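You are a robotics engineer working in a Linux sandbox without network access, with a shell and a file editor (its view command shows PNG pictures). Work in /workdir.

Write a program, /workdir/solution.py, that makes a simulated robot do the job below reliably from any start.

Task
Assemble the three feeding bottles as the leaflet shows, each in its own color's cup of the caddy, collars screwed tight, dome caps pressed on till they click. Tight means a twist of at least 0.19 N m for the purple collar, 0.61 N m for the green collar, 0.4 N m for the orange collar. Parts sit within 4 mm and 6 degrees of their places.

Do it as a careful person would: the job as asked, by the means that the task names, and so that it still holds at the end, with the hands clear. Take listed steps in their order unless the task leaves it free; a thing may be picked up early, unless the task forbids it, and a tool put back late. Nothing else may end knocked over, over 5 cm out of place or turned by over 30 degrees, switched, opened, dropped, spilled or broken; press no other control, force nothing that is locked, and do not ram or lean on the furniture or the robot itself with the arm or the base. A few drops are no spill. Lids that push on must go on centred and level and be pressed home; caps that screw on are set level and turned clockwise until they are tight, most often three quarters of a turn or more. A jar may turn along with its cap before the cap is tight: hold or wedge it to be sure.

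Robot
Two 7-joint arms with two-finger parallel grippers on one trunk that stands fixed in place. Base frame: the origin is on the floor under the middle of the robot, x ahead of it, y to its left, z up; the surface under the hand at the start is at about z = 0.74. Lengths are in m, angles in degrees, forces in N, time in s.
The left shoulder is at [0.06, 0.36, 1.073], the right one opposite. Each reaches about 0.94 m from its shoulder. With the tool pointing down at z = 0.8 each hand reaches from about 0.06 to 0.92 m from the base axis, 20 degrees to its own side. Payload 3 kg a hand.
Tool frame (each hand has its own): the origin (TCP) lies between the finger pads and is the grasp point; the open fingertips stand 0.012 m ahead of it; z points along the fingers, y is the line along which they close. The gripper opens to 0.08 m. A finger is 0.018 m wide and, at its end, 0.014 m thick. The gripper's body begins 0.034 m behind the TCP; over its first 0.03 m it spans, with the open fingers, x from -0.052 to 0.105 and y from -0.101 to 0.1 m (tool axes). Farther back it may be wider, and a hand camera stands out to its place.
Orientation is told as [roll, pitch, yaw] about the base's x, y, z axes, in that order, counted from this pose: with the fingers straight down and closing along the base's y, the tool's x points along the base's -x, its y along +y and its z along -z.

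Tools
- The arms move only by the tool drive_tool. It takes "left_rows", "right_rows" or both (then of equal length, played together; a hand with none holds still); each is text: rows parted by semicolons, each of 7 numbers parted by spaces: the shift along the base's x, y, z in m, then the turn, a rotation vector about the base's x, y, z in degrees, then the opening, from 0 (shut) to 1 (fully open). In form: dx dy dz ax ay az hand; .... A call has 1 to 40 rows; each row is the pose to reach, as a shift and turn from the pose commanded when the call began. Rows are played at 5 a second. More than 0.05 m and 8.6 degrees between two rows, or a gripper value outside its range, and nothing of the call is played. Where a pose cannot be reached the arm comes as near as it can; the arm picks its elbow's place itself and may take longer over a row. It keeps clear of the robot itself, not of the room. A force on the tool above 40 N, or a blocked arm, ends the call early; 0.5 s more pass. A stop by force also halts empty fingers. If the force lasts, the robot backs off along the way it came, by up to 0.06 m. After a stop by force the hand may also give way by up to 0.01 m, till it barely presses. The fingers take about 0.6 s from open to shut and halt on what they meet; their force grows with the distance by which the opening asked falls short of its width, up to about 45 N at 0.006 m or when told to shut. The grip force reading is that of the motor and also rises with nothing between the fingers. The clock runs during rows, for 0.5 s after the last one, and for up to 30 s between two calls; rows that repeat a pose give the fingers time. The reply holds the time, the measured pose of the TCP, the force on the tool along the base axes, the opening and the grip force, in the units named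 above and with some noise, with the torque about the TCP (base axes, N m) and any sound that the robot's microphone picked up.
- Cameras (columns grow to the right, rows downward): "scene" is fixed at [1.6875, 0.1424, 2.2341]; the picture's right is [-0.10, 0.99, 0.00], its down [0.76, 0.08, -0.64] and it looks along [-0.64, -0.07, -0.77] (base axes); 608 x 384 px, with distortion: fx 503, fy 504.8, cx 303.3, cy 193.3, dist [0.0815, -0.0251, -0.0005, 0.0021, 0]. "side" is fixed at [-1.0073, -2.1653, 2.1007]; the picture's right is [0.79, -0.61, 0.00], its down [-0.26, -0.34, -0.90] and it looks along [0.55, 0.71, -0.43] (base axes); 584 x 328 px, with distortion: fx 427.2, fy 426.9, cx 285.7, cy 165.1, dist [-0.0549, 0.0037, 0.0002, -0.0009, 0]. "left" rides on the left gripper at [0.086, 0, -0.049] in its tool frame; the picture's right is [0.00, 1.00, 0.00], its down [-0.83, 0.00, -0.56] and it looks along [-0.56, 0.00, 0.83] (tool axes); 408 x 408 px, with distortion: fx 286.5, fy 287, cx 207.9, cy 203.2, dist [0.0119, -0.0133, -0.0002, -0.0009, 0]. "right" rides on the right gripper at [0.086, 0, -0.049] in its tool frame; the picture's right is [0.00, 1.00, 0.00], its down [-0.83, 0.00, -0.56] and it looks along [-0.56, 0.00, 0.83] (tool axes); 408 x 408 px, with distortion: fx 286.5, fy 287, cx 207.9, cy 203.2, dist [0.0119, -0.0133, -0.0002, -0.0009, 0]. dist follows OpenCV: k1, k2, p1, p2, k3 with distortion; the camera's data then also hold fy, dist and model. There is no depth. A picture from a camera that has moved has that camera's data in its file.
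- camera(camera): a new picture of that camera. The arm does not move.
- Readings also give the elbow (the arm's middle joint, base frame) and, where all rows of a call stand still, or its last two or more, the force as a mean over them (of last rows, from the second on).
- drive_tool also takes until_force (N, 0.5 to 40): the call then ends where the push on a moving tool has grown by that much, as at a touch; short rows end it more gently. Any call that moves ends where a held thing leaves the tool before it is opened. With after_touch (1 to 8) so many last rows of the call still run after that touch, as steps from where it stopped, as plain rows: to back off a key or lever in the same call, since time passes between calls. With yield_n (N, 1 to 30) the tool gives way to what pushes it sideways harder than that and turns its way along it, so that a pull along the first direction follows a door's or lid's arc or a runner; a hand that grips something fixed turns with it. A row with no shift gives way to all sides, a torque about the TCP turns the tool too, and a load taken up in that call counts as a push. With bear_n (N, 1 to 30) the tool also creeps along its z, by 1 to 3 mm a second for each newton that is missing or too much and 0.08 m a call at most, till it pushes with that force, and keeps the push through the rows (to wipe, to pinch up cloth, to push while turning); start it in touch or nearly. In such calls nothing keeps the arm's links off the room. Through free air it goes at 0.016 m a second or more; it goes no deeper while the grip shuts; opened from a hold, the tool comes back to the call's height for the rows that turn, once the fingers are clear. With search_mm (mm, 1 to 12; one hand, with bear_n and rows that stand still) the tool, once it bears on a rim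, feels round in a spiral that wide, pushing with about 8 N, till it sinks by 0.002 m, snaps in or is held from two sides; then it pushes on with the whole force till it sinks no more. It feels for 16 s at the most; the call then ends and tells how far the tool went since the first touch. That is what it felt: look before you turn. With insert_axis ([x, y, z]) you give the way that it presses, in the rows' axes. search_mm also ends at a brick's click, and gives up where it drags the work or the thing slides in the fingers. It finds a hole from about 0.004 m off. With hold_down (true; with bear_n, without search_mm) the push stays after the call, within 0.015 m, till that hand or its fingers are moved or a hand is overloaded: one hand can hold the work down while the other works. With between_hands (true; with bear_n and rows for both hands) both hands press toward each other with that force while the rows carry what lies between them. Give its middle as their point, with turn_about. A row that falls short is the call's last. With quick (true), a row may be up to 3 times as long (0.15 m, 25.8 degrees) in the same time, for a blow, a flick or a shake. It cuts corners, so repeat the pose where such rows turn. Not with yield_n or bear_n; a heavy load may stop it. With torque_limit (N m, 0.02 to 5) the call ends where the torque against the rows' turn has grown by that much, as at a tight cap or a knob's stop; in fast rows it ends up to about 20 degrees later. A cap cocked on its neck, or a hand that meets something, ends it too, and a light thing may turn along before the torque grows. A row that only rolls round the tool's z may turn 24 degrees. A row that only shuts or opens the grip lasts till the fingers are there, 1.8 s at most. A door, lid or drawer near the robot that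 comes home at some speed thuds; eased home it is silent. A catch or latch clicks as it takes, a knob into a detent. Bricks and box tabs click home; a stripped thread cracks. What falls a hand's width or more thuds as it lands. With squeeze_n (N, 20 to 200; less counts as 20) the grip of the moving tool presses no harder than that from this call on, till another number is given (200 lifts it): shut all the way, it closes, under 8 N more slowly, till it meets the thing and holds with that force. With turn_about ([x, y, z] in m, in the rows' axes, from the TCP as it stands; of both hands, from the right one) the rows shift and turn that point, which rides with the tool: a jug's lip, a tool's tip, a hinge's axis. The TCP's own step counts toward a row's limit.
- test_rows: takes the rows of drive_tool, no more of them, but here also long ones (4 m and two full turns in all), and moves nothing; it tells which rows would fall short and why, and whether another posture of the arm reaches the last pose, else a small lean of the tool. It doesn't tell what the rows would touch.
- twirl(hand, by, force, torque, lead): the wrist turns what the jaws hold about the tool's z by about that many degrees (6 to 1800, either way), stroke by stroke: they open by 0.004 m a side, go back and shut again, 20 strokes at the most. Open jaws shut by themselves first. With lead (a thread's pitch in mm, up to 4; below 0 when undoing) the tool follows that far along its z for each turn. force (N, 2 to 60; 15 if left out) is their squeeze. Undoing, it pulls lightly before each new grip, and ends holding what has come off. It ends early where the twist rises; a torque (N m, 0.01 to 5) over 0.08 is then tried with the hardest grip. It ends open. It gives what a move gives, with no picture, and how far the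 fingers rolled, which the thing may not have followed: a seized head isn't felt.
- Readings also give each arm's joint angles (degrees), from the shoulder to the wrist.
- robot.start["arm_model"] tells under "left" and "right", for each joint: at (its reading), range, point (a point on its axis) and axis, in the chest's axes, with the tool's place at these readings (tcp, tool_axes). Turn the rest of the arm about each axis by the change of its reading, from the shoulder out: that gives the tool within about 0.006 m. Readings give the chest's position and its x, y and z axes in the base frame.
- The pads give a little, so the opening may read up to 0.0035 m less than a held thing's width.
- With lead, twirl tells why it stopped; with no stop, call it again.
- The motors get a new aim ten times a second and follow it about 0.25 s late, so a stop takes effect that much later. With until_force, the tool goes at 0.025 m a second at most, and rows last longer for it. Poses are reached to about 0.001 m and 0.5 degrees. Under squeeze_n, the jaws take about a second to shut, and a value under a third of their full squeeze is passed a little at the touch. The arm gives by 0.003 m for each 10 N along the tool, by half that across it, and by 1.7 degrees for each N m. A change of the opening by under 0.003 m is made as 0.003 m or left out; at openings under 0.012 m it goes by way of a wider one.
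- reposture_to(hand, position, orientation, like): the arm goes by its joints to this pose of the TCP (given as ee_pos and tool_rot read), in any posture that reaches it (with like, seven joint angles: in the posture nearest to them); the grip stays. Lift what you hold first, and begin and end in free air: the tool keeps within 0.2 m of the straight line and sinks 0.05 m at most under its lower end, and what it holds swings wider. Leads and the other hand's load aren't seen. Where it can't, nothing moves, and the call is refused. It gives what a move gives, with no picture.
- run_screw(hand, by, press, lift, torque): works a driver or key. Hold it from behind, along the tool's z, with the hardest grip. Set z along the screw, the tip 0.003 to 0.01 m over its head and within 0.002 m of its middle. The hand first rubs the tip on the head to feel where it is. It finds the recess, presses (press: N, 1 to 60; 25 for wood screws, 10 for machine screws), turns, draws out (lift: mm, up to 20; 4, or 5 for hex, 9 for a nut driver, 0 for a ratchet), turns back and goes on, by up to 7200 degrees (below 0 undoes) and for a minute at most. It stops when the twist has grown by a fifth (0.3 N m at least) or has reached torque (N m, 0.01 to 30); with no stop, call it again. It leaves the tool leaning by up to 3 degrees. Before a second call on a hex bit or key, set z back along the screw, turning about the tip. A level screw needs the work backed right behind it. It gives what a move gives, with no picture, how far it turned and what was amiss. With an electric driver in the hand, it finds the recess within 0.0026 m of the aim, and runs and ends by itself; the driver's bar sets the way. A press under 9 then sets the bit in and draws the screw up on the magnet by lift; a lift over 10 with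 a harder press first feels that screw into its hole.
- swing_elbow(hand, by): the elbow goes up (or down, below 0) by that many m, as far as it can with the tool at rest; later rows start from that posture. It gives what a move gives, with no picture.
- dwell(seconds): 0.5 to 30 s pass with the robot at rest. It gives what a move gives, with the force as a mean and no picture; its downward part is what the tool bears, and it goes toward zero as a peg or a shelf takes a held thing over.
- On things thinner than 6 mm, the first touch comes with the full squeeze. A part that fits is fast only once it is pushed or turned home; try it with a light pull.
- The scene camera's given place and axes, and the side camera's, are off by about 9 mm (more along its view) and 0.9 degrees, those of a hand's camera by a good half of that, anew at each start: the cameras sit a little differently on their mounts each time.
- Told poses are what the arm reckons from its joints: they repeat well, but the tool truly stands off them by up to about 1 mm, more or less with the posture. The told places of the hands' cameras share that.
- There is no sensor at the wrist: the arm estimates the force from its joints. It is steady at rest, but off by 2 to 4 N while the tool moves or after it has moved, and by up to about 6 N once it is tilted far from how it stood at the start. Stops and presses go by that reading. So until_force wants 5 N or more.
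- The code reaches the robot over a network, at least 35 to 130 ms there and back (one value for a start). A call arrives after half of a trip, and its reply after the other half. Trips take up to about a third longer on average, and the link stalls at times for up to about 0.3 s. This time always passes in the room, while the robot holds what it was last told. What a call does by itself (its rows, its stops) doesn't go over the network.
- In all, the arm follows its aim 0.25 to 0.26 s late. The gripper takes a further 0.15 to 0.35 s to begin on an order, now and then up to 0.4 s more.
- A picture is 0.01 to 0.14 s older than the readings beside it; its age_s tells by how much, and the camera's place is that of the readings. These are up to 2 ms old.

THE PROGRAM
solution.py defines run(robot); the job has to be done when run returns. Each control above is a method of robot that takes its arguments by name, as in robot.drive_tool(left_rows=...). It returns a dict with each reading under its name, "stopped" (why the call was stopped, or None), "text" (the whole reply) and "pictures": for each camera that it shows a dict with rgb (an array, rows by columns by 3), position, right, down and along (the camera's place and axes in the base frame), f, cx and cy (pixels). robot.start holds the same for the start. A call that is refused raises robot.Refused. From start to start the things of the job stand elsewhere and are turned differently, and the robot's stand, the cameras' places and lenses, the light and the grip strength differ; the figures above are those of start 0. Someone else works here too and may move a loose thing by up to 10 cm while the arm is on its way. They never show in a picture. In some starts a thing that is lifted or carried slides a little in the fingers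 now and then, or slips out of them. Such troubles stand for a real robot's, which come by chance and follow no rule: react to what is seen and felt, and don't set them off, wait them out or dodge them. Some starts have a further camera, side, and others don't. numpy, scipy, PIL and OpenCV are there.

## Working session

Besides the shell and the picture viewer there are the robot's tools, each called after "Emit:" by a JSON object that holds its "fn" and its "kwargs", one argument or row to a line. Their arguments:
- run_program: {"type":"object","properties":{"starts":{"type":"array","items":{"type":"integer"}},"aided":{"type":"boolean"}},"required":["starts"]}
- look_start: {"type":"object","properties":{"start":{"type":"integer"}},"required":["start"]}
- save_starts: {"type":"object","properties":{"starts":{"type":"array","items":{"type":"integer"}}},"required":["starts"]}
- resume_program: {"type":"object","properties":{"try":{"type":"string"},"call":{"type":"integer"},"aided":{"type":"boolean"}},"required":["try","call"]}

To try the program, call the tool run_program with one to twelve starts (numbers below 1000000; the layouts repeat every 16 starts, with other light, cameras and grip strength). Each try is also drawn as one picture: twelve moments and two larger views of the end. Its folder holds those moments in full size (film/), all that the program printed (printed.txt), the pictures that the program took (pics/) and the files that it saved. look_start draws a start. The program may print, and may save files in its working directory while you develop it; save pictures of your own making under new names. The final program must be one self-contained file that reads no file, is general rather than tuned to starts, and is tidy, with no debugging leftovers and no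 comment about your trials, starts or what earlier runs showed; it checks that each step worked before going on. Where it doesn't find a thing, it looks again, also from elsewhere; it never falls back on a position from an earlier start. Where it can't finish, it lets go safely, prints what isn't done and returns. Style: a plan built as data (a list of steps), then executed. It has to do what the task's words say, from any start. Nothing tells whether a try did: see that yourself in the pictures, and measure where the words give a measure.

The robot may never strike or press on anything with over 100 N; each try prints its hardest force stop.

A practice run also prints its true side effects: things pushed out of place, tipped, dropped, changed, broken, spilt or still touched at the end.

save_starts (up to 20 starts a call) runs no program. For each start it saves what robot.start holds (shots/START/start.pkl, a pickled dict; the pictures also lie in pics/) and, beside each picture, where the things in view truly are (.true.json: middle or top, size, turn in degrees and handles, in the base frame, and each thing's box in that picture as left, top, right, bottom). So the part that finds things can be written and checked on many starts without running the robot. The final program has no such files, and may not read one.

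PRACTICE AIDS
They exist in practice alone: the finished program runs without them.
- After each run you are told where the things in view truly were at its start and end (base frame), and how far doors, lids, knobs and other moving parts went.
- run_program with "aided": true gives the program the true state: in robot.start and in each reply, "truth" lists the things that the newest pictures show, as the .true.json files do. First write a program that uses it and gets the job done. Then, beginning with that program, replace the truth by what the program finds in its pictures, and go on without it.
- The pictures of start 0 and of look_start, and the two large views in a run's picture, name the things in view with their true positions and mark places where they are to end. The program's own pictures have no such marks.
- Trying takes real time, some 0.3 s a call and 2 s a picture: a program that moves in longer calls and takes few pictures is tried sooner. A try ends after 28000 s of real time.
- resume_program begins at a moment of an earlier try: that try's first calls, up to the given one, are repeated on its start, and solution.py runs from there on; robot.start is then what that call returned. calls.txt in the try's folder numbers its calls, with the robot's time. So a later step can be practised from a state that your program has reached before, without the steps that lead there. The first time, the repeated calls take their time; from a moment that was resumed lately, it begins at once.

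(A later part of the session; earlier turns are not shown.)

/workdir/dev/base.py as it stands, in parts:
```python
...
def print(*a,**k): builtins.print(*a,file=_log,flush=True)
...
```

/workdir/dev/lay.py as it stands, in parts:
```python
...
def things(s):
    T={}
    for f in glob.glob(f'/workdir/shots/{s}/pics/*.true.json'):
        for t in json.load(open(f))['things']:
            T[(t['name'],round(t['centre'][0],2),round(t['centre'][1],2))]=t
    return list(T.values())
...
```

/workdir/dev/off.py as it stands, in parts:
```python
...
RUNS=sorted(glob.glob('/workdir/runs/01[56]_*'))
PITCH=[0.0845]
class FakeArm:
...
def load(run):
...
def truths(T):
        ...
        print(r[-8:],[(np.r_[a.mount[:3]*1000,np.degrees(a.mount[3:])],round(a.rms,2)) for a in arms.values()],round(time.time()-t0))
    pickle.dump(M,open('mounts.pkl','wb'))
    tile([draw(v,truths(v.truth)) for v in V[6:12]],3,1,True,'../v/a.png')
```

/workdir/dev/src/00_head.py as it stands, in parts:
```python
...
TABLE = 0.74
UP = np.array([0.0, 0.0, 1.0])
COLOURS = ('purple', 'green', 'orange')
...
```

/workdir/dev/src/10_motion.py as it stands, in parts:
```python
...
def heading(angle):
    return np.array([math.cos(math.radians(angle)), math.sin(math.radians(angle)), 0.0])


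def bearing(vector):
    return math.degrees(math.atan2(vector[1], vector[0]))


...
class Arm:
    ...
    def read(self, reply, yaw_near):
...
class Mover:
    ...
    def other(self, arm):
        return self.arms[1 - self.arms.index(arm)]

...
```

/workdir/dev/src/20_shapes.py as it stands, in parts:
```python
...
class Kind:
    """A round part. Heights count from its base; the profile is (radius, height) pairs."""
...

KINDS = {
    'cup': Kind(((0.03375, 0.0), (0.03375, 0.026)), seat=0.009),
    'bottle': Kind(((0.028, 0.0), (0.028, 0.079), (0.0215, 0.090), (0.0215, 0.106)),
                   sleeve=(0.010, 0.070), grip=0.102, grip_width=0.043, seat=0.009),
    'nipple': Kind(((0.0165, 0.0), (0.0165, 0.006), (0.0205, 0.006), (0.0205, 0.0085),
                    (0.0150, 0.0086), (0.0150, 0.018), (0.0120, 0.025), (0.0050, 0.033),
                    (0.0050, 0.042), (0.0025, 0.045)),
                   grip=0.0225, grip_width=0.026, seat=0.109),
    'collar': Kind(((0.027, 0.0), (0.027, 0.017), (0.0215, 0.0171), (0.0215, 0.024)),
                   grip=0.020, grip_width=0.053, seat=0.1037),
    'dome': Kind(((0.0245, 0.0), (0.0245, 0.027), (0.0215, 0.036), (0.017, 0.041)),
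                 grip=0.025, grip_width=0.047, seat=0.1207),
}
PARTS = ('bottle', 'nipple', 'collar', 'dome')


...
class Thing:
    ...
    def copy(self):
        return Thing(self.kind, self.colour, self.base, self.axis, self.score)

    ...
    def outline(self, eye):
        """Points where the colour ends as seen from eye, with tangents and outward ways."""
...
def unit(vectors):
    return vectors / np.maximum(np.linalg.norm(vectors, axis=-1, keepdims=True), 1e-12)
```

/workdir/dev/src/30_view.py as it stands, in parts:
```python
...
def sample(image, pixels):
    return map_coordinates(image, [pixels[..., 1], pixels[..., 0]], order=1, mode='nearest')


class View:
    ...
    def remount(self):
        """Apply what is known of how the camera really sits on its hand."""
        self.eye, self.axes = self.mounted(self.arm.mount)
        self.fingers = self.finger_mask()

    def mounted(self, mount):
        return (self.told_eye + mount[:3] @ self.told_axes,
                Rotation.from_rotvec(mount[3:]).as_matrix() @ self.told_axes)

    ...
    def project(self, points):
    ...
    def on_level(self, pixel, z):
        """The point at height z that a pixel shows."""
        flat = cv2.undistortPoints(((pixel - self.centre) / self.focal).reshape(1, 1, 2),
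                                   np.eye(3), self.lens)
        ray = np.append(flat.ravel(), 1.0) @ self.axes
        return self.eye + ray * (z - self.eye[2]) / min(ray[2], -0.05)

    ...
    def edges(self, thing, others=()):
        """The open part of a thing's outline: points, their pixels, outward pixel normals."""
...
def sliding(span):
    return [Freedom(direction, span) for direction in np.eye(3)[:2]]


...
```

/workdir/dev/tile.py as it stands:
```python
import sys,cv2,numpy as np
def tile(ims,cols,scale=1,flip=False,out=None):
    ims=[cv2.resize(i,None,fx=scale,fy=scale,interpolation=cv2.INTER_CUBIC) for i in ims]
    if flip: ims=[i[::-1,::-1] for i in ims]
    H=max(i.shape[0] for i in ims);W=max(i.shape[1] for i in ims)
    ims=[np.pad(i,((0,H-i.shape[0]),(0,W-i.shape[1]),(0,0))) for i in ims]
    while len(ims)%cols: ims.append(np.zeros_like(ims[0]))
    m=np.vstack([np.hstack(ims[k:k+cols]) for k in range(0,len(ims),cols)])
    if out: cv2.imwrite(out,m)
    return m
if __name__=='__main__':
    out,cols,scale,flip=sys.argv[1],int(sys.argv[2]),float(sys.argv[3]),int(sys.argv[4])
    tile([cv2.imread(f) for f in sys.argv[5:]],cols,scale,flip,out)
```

```bash
cd /workdir/dev; python - <<'E'
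s=open('src/20_shapes.py').read()
a=s.index("KINDS = {"); b=s.index("PARTS =")
s=s[:a]+"""KINDS = {
    'cup': Kind(((0.035, 0.0), (0.035, 0.027)), seat=0.009),
    'bottle': Kind(((0.028, 0.0), (0.028, 0.079), (0.0215, 0.090), (0.0215, 0.106)),
                   sleeve=(0.0125, 0.0675), grip=0.102, grip_width=0.043, seat=0.009),
    'nipple': Kind(((0.0170, 0.0), (0.0170, 0.0062), (0.0215, 0.0063), (0.0215, 0.0088),
                    (0.0153, 0.0089), (0.0155, 0.018), (0.0128, 0.025), (0.0054, 0.033),
                    (0.0058, 0.042), (0.0025, 0.0453)),
                   grip=0.0225, grip_width=0.026, seat=0.109),
    'collar': Kind(((0.0265, 0.0), (0.027, 0.0167), (0.0215, 0.0168), (0.0215, 0.024)),
                   grip=0.020, grip_width=0.053, seat=0.1037),
    'dome': Kind(((0.025, 0.0), (0.025, 0.0263), (0.021, 0.036), (0.018, 0.0395), (0.012, 0.041)),
                 grip=0.025, grip_width=0.047, seat=0.1207),
}
CUP_PITCH = 0.085
"""+s[b:]
open('src/20_shapes.py','w').write(s)
s=open('off.py').read().replace("PITCH=[0.0845]","PITCH=[0.085]"); open('off.py','w').write(s)
E
cat > src/40_find.py <<'E'

# ------------------------------------------------------------------ finding the things

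AREA = np.array([[0.20, -0.80], [1.12, 0.80]])
GOOD_FIT = 0.45


def spots(view, colour):
    """The middles of the patches of a colour that are about the size of a part."""
    mask = (view.tint[colour] > 0.5).astype(np.uint8)
    mask = cv2.morphologyEx(mask, cv2.MORPH_OPEN, np.ones((2, 2), np.uint8))
    _, _, stats, middles = cv2.connectedComponentsWithStats(mask)
    for area, pixel in zip(stats[1:, cv2.CC_STAT_AREA], middles[1:]):
        point = view.on_level(pixel, TABLE + 0.02)
        size = math.sqrt(area) * ((point - view.eye) @ view.axes[2]) / view.focal[0]
        if 0.018 < size < 0.10 and np.all((point[:2] > AREA[0]) & (point[:2] < AREA[1])):
            yield pixel


def on_table(view, thing):
    """The share of a thing's outline that has the table beside it."""
    _, pixels, normals = view.edges(thing)
    return float(np.mean(sample(view.table, pixels + 4.0 * normals))) if len(pixels) else 0.0


def standing_guess(view, pixel, kind, colour):
    shape = KINDS[kind]
    floor = TABLE + (shape.seat if kind == 'cup' else 0.0)
    middle = view.on_level(pixel, floor + shape.middle)
    if shape.sleeve:
        middle += 0.02 * heading(bearing(middle - view.eye))
    return Thing(kind, colour, middle - shape.middle * UP)


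def sightings(thing, views, span, others=()):
    """The thing as each view that shows enough of it places it, with that view."""
    found = []
    for view in views:
        if len(view.edges(thing, others)[0]) >= 0.5 * max(len(thing.outline(view.eye)[0]), 50):
            seen = thing.copy()
            fit([seen], [view], sliding(span), others, rounds=2)
            found.append((seen, view))
    return found


def apart(one, other):
    return np.linalg.norm((one.middle - other.middle)[:2])


def candidates(views, wanted):
    """Standing things of the wanted (kind, colour) pairs, the best supported first."""
    guesses = []
    for view, colour in itertools.product(views, COLOURS):
        kinds = [kind for kind in KINDS if (kind, colour) in wanted]
        for pixel, kind in itertools.product(spots(view, colour) if kinds else (), kinds):
            guess = standing_guess(view, pixel, kind, colour)
            if fit([guess], [view], sliding(0.014), rounds=1) > GOOD_FIT and (
                    kind == 'cup' or on_table(view, guess) > 0.2):
                guesses.append(guess)
    found = []
    for guess in sorted(guesses, key=lambda thing: -thing.score):
        if any(str(thing) == str(guess) and apart(thing, guess) < 0.02 for thing in found):
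            continue
        seen = [thing for thing, _ in sightings(guess, views, 0.02)]
        if seen:
            weights = np.array([max(thing.score, 0.01) ** 4 for thing in seen])
            guess.base = np.average([thing.base for thing in seen], axis=0, weights=weights)
            scores = sorted((thing.score for thing in seen), reverse=True)
            scores = scores[:max(2, math.ceil(0.7 * len(scores)))]
            guess.score = (sum(scores) + 0.15) / (len(scores) + 0.5)
            found.append(guess)
    return sorted(found, key=lambda thing: -thing.score)


def pick_cups(found):
    """The three cups in a row that the candidates support best, or None."""
    cups = [[thing for thing in found if (thing.kind, thing.colour) == ('cup', colour)]
            for colour in COLOURS]
    rows = [row for row in itertools.product(*cups)
            if abs(apart(row[0], row[2]) - 2 * CUP_PITCH) < 0.02
            and np.linalg.norm(row[0].base + row[2].base - 2 * row[1].base) < 0.03]
    return list(max(rows, key=lambda row: sum(cup.score for cup in row))) if rows else None


def line_up(cups):
    """Put the cups exactly in a row, at their true distance."""
    middle = np.mean([cup.base for cup in cups], axis=0)
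    along = unit(cups[2].base - cups[0].base)
    for k, cup in enumerate(cups):
        cup.base = middle + (k - 1) * CUP_PITCH * along


def pick_parts(found, wanted, taken):
    """The best candidates for the wanted (kind, colour) pairs, one to a place."""
    wanted, picked = list(wanted), []
    for thing in found:
        if ((thing.kind, thing.colour) in wanted and thing.score > GOOD_FIT
                and all(apart(thing, other) > 0.04 for other in [*picked, *taken])):
            wanted.remove((thing.kind, thing.colour))
            picked.append(thing)
    return picked


def calibrate(arms, views, things):
    """Find how each camera sits on its hand, so that all views agree on the things' places."""
    for span in (0.018, 0.005):
        rays = [(k, view, unit(view.axes @ (seen.middle - view.eye)))
                for k, thing in enumerate(things)
                for seen, view in sightings(thing, views, span, things[:k] + things[k + 1:])
                if seen.score > 0.55]
        middles = np.array([thing.middle for thing in things])

        def unpack(values):
            shifts = np.pad(values[6 * len(arms):].reshape(-1, 2), ((0, 0), (0, 1)))
            return dict(zip(arms, values[:6 * len(arms)].reshape(-1, 6))), shifts

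        def misses(values):
            mounts, shifts = unpack(values)
            frames = {view: view.mounted(mounts[view.arm]) for view in views}
            errors = [values[:6 * len(arms)] / 0.012, shifts.ravel() / 0.05]
            for k, view, ray in rays:
                local = frames[view][1] @ (middles[k] + shifts[k] - frames[view][0])
                errors.append((local - ray * (local @ ray))[:2] / (0.0003 + 0.001 * local[2]))
            return np.hstack(errors)

        first = np.hstack([arm.mount for arm in arms] + [np.zeros(2 * len(things))])
        mounts, shifts = unpack(least_squares(misses, first, loss='soft_l1', x_scale=0.01,
                                              max_nfev=25).x)
        for arm in arms:
            arm.mount = mounts[arm]
        for thing, shift in zip(things, shifts):
            thing.base = thing.base + shift
        for view in views:
            view.remount()

E
cat > t1.py <<'E'
from off import *
WANT=[(k,c) for k in('bottle','collar','dome') for c in COLOURS]+[('nipple','orange')]*3
for r in RUNS[eval(sys.argv[1])]:
    arms,V=load(r); t0=time.time()
    found=candidates(V[:6],set(WANT)|{('cup',c) for c in COLOURS}); cups=pick_cups(found); parts=pick_parts(found,WANT,cups or [])
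    t1=time.time()
    T={}
    for v in V[:6]:
        for t in truths(v.truth): T[(str(t),round(t.base[0],2),round(t.base[1],2))]=t
    T=list(T.values())
    def err(t): return min((apart(t,o) for o in T if str(o)==str(t)),default=9)
    false=[(str(t),round(t.score,2)) for t in found if err(t)>0.025][:3]
    print(r[-8:],len(parts),cups is not None,'minscore',[(str(t),round(t.score,2)) for t in sorted(parts+cups,key=lambda t:t.score)[:2]],'false',false,'maxerr',round(max(map(err,parts+cups))*1000,1),'t',round(t1-t0))
    for name,vs in(('survey',V[:6]),('+caddy',V[:6]+[v for v in V if v.tag=='caddy'])):
        t1=time.time(); calibrate(list(arms.values()),vs,parts+cups)
        for v in V: v.remount()
        E={h:[] for h in arms}
        for v in V:
            if v.tag.startswith('pre'):
                TT=truths(v.truth); t=min(TT,key=lambda t:np.linalg.norm((t.base-v.tool[0])[:2])); c=t.copy(); fit([c],[v],sliding(0.012),[o for o in TT if o is not t])
                E[v.arm.side].append(((c.base-t.base)@v.tool[1])[:2]*1000)
        print('   ',name,'maxerr',round(max(map(err,parts+cups))*1000,1),[(np.mean(e,0),np.abs(e).max().round(1)) for e in E.values()],'t',round(time.time()-t1))
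E
(python t1.py "slice(0,6)" > /tmp/a.txt & python t1.py "slice(6,12)" > /tmp/b.txt; wait; cat /tmp/a.txt /tmp/b.txt | sed 's/np.float64//g; s/array//g')
```

```text
_start18 12 True minscore [('orange bottle', 0.71), ('green dome', 0.72)] false [('green dome', 0.72), ('orange dome', 0.71), ('orange collar', 0.7)] maxerr 6.8 t 4
    survey maxerr 1.4 [(([-0.04,  0.25]), (0.6)), (([ 0.33, -1.63]), (2.0))] t 3
    +caddy maxerr 1.5 [(([0.36, 0.53]), (0.9)), (([ 0.29, -1.3 ]), (1.7))] t 3
_start29 12 True minscore [('orange bottle', 0.7), ('purple dome', 0.73)] false [('green collar', 0.74), ('purple dome', 0.72), ('orange collar', 0.72)] maxerr 5.3 t 4
    survey maxerr 2.8 [(([0.54, 0.02]), (0.9)), (([-1.23, -1.01]), (2.2))] t 2
    +caddy maxerr 2.8 [(([ 1.6, -0. ]), (2.0)), (([-1.39, -0.71]), (2.4))] t 3
start104 12 True minscore [('orange bottle', 0.68), ('orange dome', 0.74)] false [('green collar', 0.81), ('orange dome', 0.8), ('purple collar', 0.77)] maxerr 4.8 t 4
    survey maxerr 1.8 [(([0.34, 0.78]), (0.9)), (([ 0.35, -0.25]), (1.1))] t 3
    +caddy maxerr 1.8 [(([0.09, 0.75]), (0.9)), (([ 0.77, -0.7 ]), (1.5))] t 3
start121 12 True minscore [('orange bottle', 0.64), ('orange dome', 0.67)] false [('green collar', 0.78), ('purple dome', 0.73), ('nipple', 0.69)] maxerr 6.3 t 4
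    survey maxerr 3.0 [(([-0.07, -0.28]), (0.7)), (([-0.15,  1.05]), (2.0))] t 2
    +caddy maxerr 3.1 [(([ 0.34, -1.5 ]), (1.9)), (([0.34, 1.53]), (2.5))] t 3
start139 12 True minscore [('green bottle', 0.69), ('nipple', 0.7)] false [('purple collar', 0.75), ('green collar', 0.74), ('orange dome', 0.69)] maxerr 7.9 t 3
    survey maxerr 3.0 [(([0.45, 0.96]), (1.2)), (([ 0.54, -1.19]), (1.5))] t 2
    +caddy maxerr 2.8 [(([0.14, 0.2 ]), (0.8)), (([ 0.92, -1.26]), (1.6))] t 3
start158 12 True minscore [('orange bottle', 0.72), ('green bottle', 0.73)] false [('orange dome', 0.8), ('purple collar', 0.75), ('purple dome', 0.74)] maxerr 9.1 t 4
    survey maxerr 2.1 [(([-0.54,  1.18]), (1.7)), (([-1.61, -0.04]), (1.9))] t 2
    +caddy maxerr 2.0 [(([-0.63,  1.01]), (1.6)), (([-1.14, -0.07]), (1.5))] t 3
start175 12 True minscore [('orange bottle', 0.73), ('green bottle', 0.75)] false [('orange dome', 0.84), ('green dome', 0.81), ('orange collar', 0.79)] maxerr 6.1 t 4
    survey maxerr 2.9 [(([-0.52, -0.08]), (1.3)), (([-1.15, -0.24]), (1.3))] t 3
    +caddy maxerr 2.9 [(([0.07, 0.41]), (0.9)), (([-1.36,  0.44]), (1.5))] t 4
_start32 12 True minscore [('orange bottle', 0.64), ('green bottle', 0.73)] false [('orange dome', 0.8), ('green collar', 0.77), ('purple collar', 0.75)] maxerr 9.0 t 4
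    survey maxerr 3.4 [(([-0.47,  1.08]), (1.4)), (([1.05, 1.18]), (2.1))] t 2
    +caddy maxerr 3.1 [(([-0.46, -0.19]), (1.0)), (([1.54, 1.09]), (2.6))] t 3
_start35 12 True minscore [('green dome', 0.71), ('purple dome', 0.71)] false [('green dome', 0.78), ('orange collar', 0.78), ('orange collar', 0.63)] maxerr 7.3 t 4
    survey maxerr 3.1 [(([-0.52, -0.82]), (1.5)), (([-0.77, -0.95]), (2.3))] t 3
    +caddy maxerr 3.2 [(([0.88, 0.42]), (1.5)), (([-0.76, -0.27]), (1.8))] t 3
_start52 12 True minscore [('orange bottle', 0.71), ('purple bottle', 0.73)] false [('purple collar', 0.83), ('green collar', 0.77), ('green dome', 0.74)] maxerr 2.2 t 4
    survey maxerr 2.4 [(([0.85, 0.51]), (1.2)), (([-0.86, -0.95]), (1.4))] t 2
    +caddy maxerr 2.5 [(([0.94, 0.29]), (1.2)), (([-0.75, -0.51]), (0.9))] t 3
_start69 12 True minscore [('orange bottle', 0.69), ('green bottle', 0.71)] false [('green dome', 0.79), ('purple dome', 0.77), ('green dome', 0.73)] maxerr 10.0 t 4
    survey maxerr 1.8 [(([-0.81,  1.15]), (1.4)), (([0.34, 0.21]), (1.1))] t 2
    +caddy maxerr 1.7 [(([-0.68,  0.48]), (1.0)), (([ 0.89, -0.01]), (1.1))] t 4
_start86 12 True minscore [('orange bottle', 0.66), ('purple bottle', 0.72)] false [('green collar', 0.8), ('orange collar', 0.8), ('orange collar', 0.77)] maxerr 11.8 t 4
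    survey maxerr 2.4 [(([-0.17,  0.45]), (0.6)), (([1.25, 0.04]), (1.6))] t 2
    +caddy maxerr 2.3 [(([0.31, 0.18]), (0.5)), (([ 1.39, -0.18]), (1.8))] t 3
```

```bash
cd /workdir/dev; cat > t2.py <<'E'
from off import *
M=pickle.load(open('mounts.pkl','rb')); S={}
for r in RUNS:
    arms,V=load(r)
    for h,a in arms.items(): a.mount=M[r][h]
    for v in V:
        v.remount(); T=truths(v.truth)
        for t in T:
            O=[o for o in T if o is not t]; _,px,n=v.edges(t,O)
            if len(px)<50: continue
            c=v.project(t.middle); inner=np.vstack([px+(c-px)*f for f in(0.2,0.4,0.6)]); w=sample(v.tint[t.colour],inner)
            if (w>0.4).sum()<10: continue
            s=np.median(sample(v.saturation,inner)[w>0.4])
            S.setdefault(str(t),[]).append((s,w.mean()))
for k,v in sorted(S.items()): v=np.array(v); print(k.ljust(15),len(v),np.percentile(v[:,0],[0,3,50,97,100]),np.percentile(v[:,1],[0,3,50,97,100]))
E
python t2.py
```

```text
green bottle    79 [0.38 0.45 0.58 0.67 0.68] [0.06 0.09 0.61 0.99 1.  ]
green collar    83 [0.39 0.54 0.62 0.69 0.69] [0.61 0.64 0.86 1.   1.  ]
green cup       115 [0.34 0.45 0.53 0.6  0.61] [0.32 0.34 0.49 1.   1.  ]
green dome      83 [0.26 0.27 0.34 0.39 0.39] [0.74 0.78 0.91 1.   1.  ]
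nipple          287 [0.34 0.43 0.5  0.56 0.59] [0.32 0.8  0.95 1.   1.  ]
orange bottle   69 [0.39 0.44 0.72 0.83 0.84] [0.07 0.11 0.65 0.99 1.  ]
orange collar   71 [0.69 0.71 0.78 0.83 0.84] [0.53 0.62 0.92 1.   1.  ]
orange cup      105 [0.49 0.57 0.75 0.83 0.84] [0.21 0.37 0.63 1.   1.  ]
orange dome     82 [0.39 0.41 0.49 0.59 0.62] [0.77 0.82 0.96 1.   1.  ]
purple bottle   90 [0.38 0.42 0.58 0.65 0.65] [0.08 0.17 0.73 0.99 1.  ]
purple collar   74 [0.41 0.5  0.61 0.66 0.67] [0.62 0.68 0.91 1.   1.  ]
purple cup      120 [0.33 0.42 0.54 0.59 0.6 ] [0.16 0.33 0.65 1.   1.  ]
purple dome     98 [0.24 0.26 0.33 0.4  0.42] [0.61 0.73 0.86 1.   1.  ]
```

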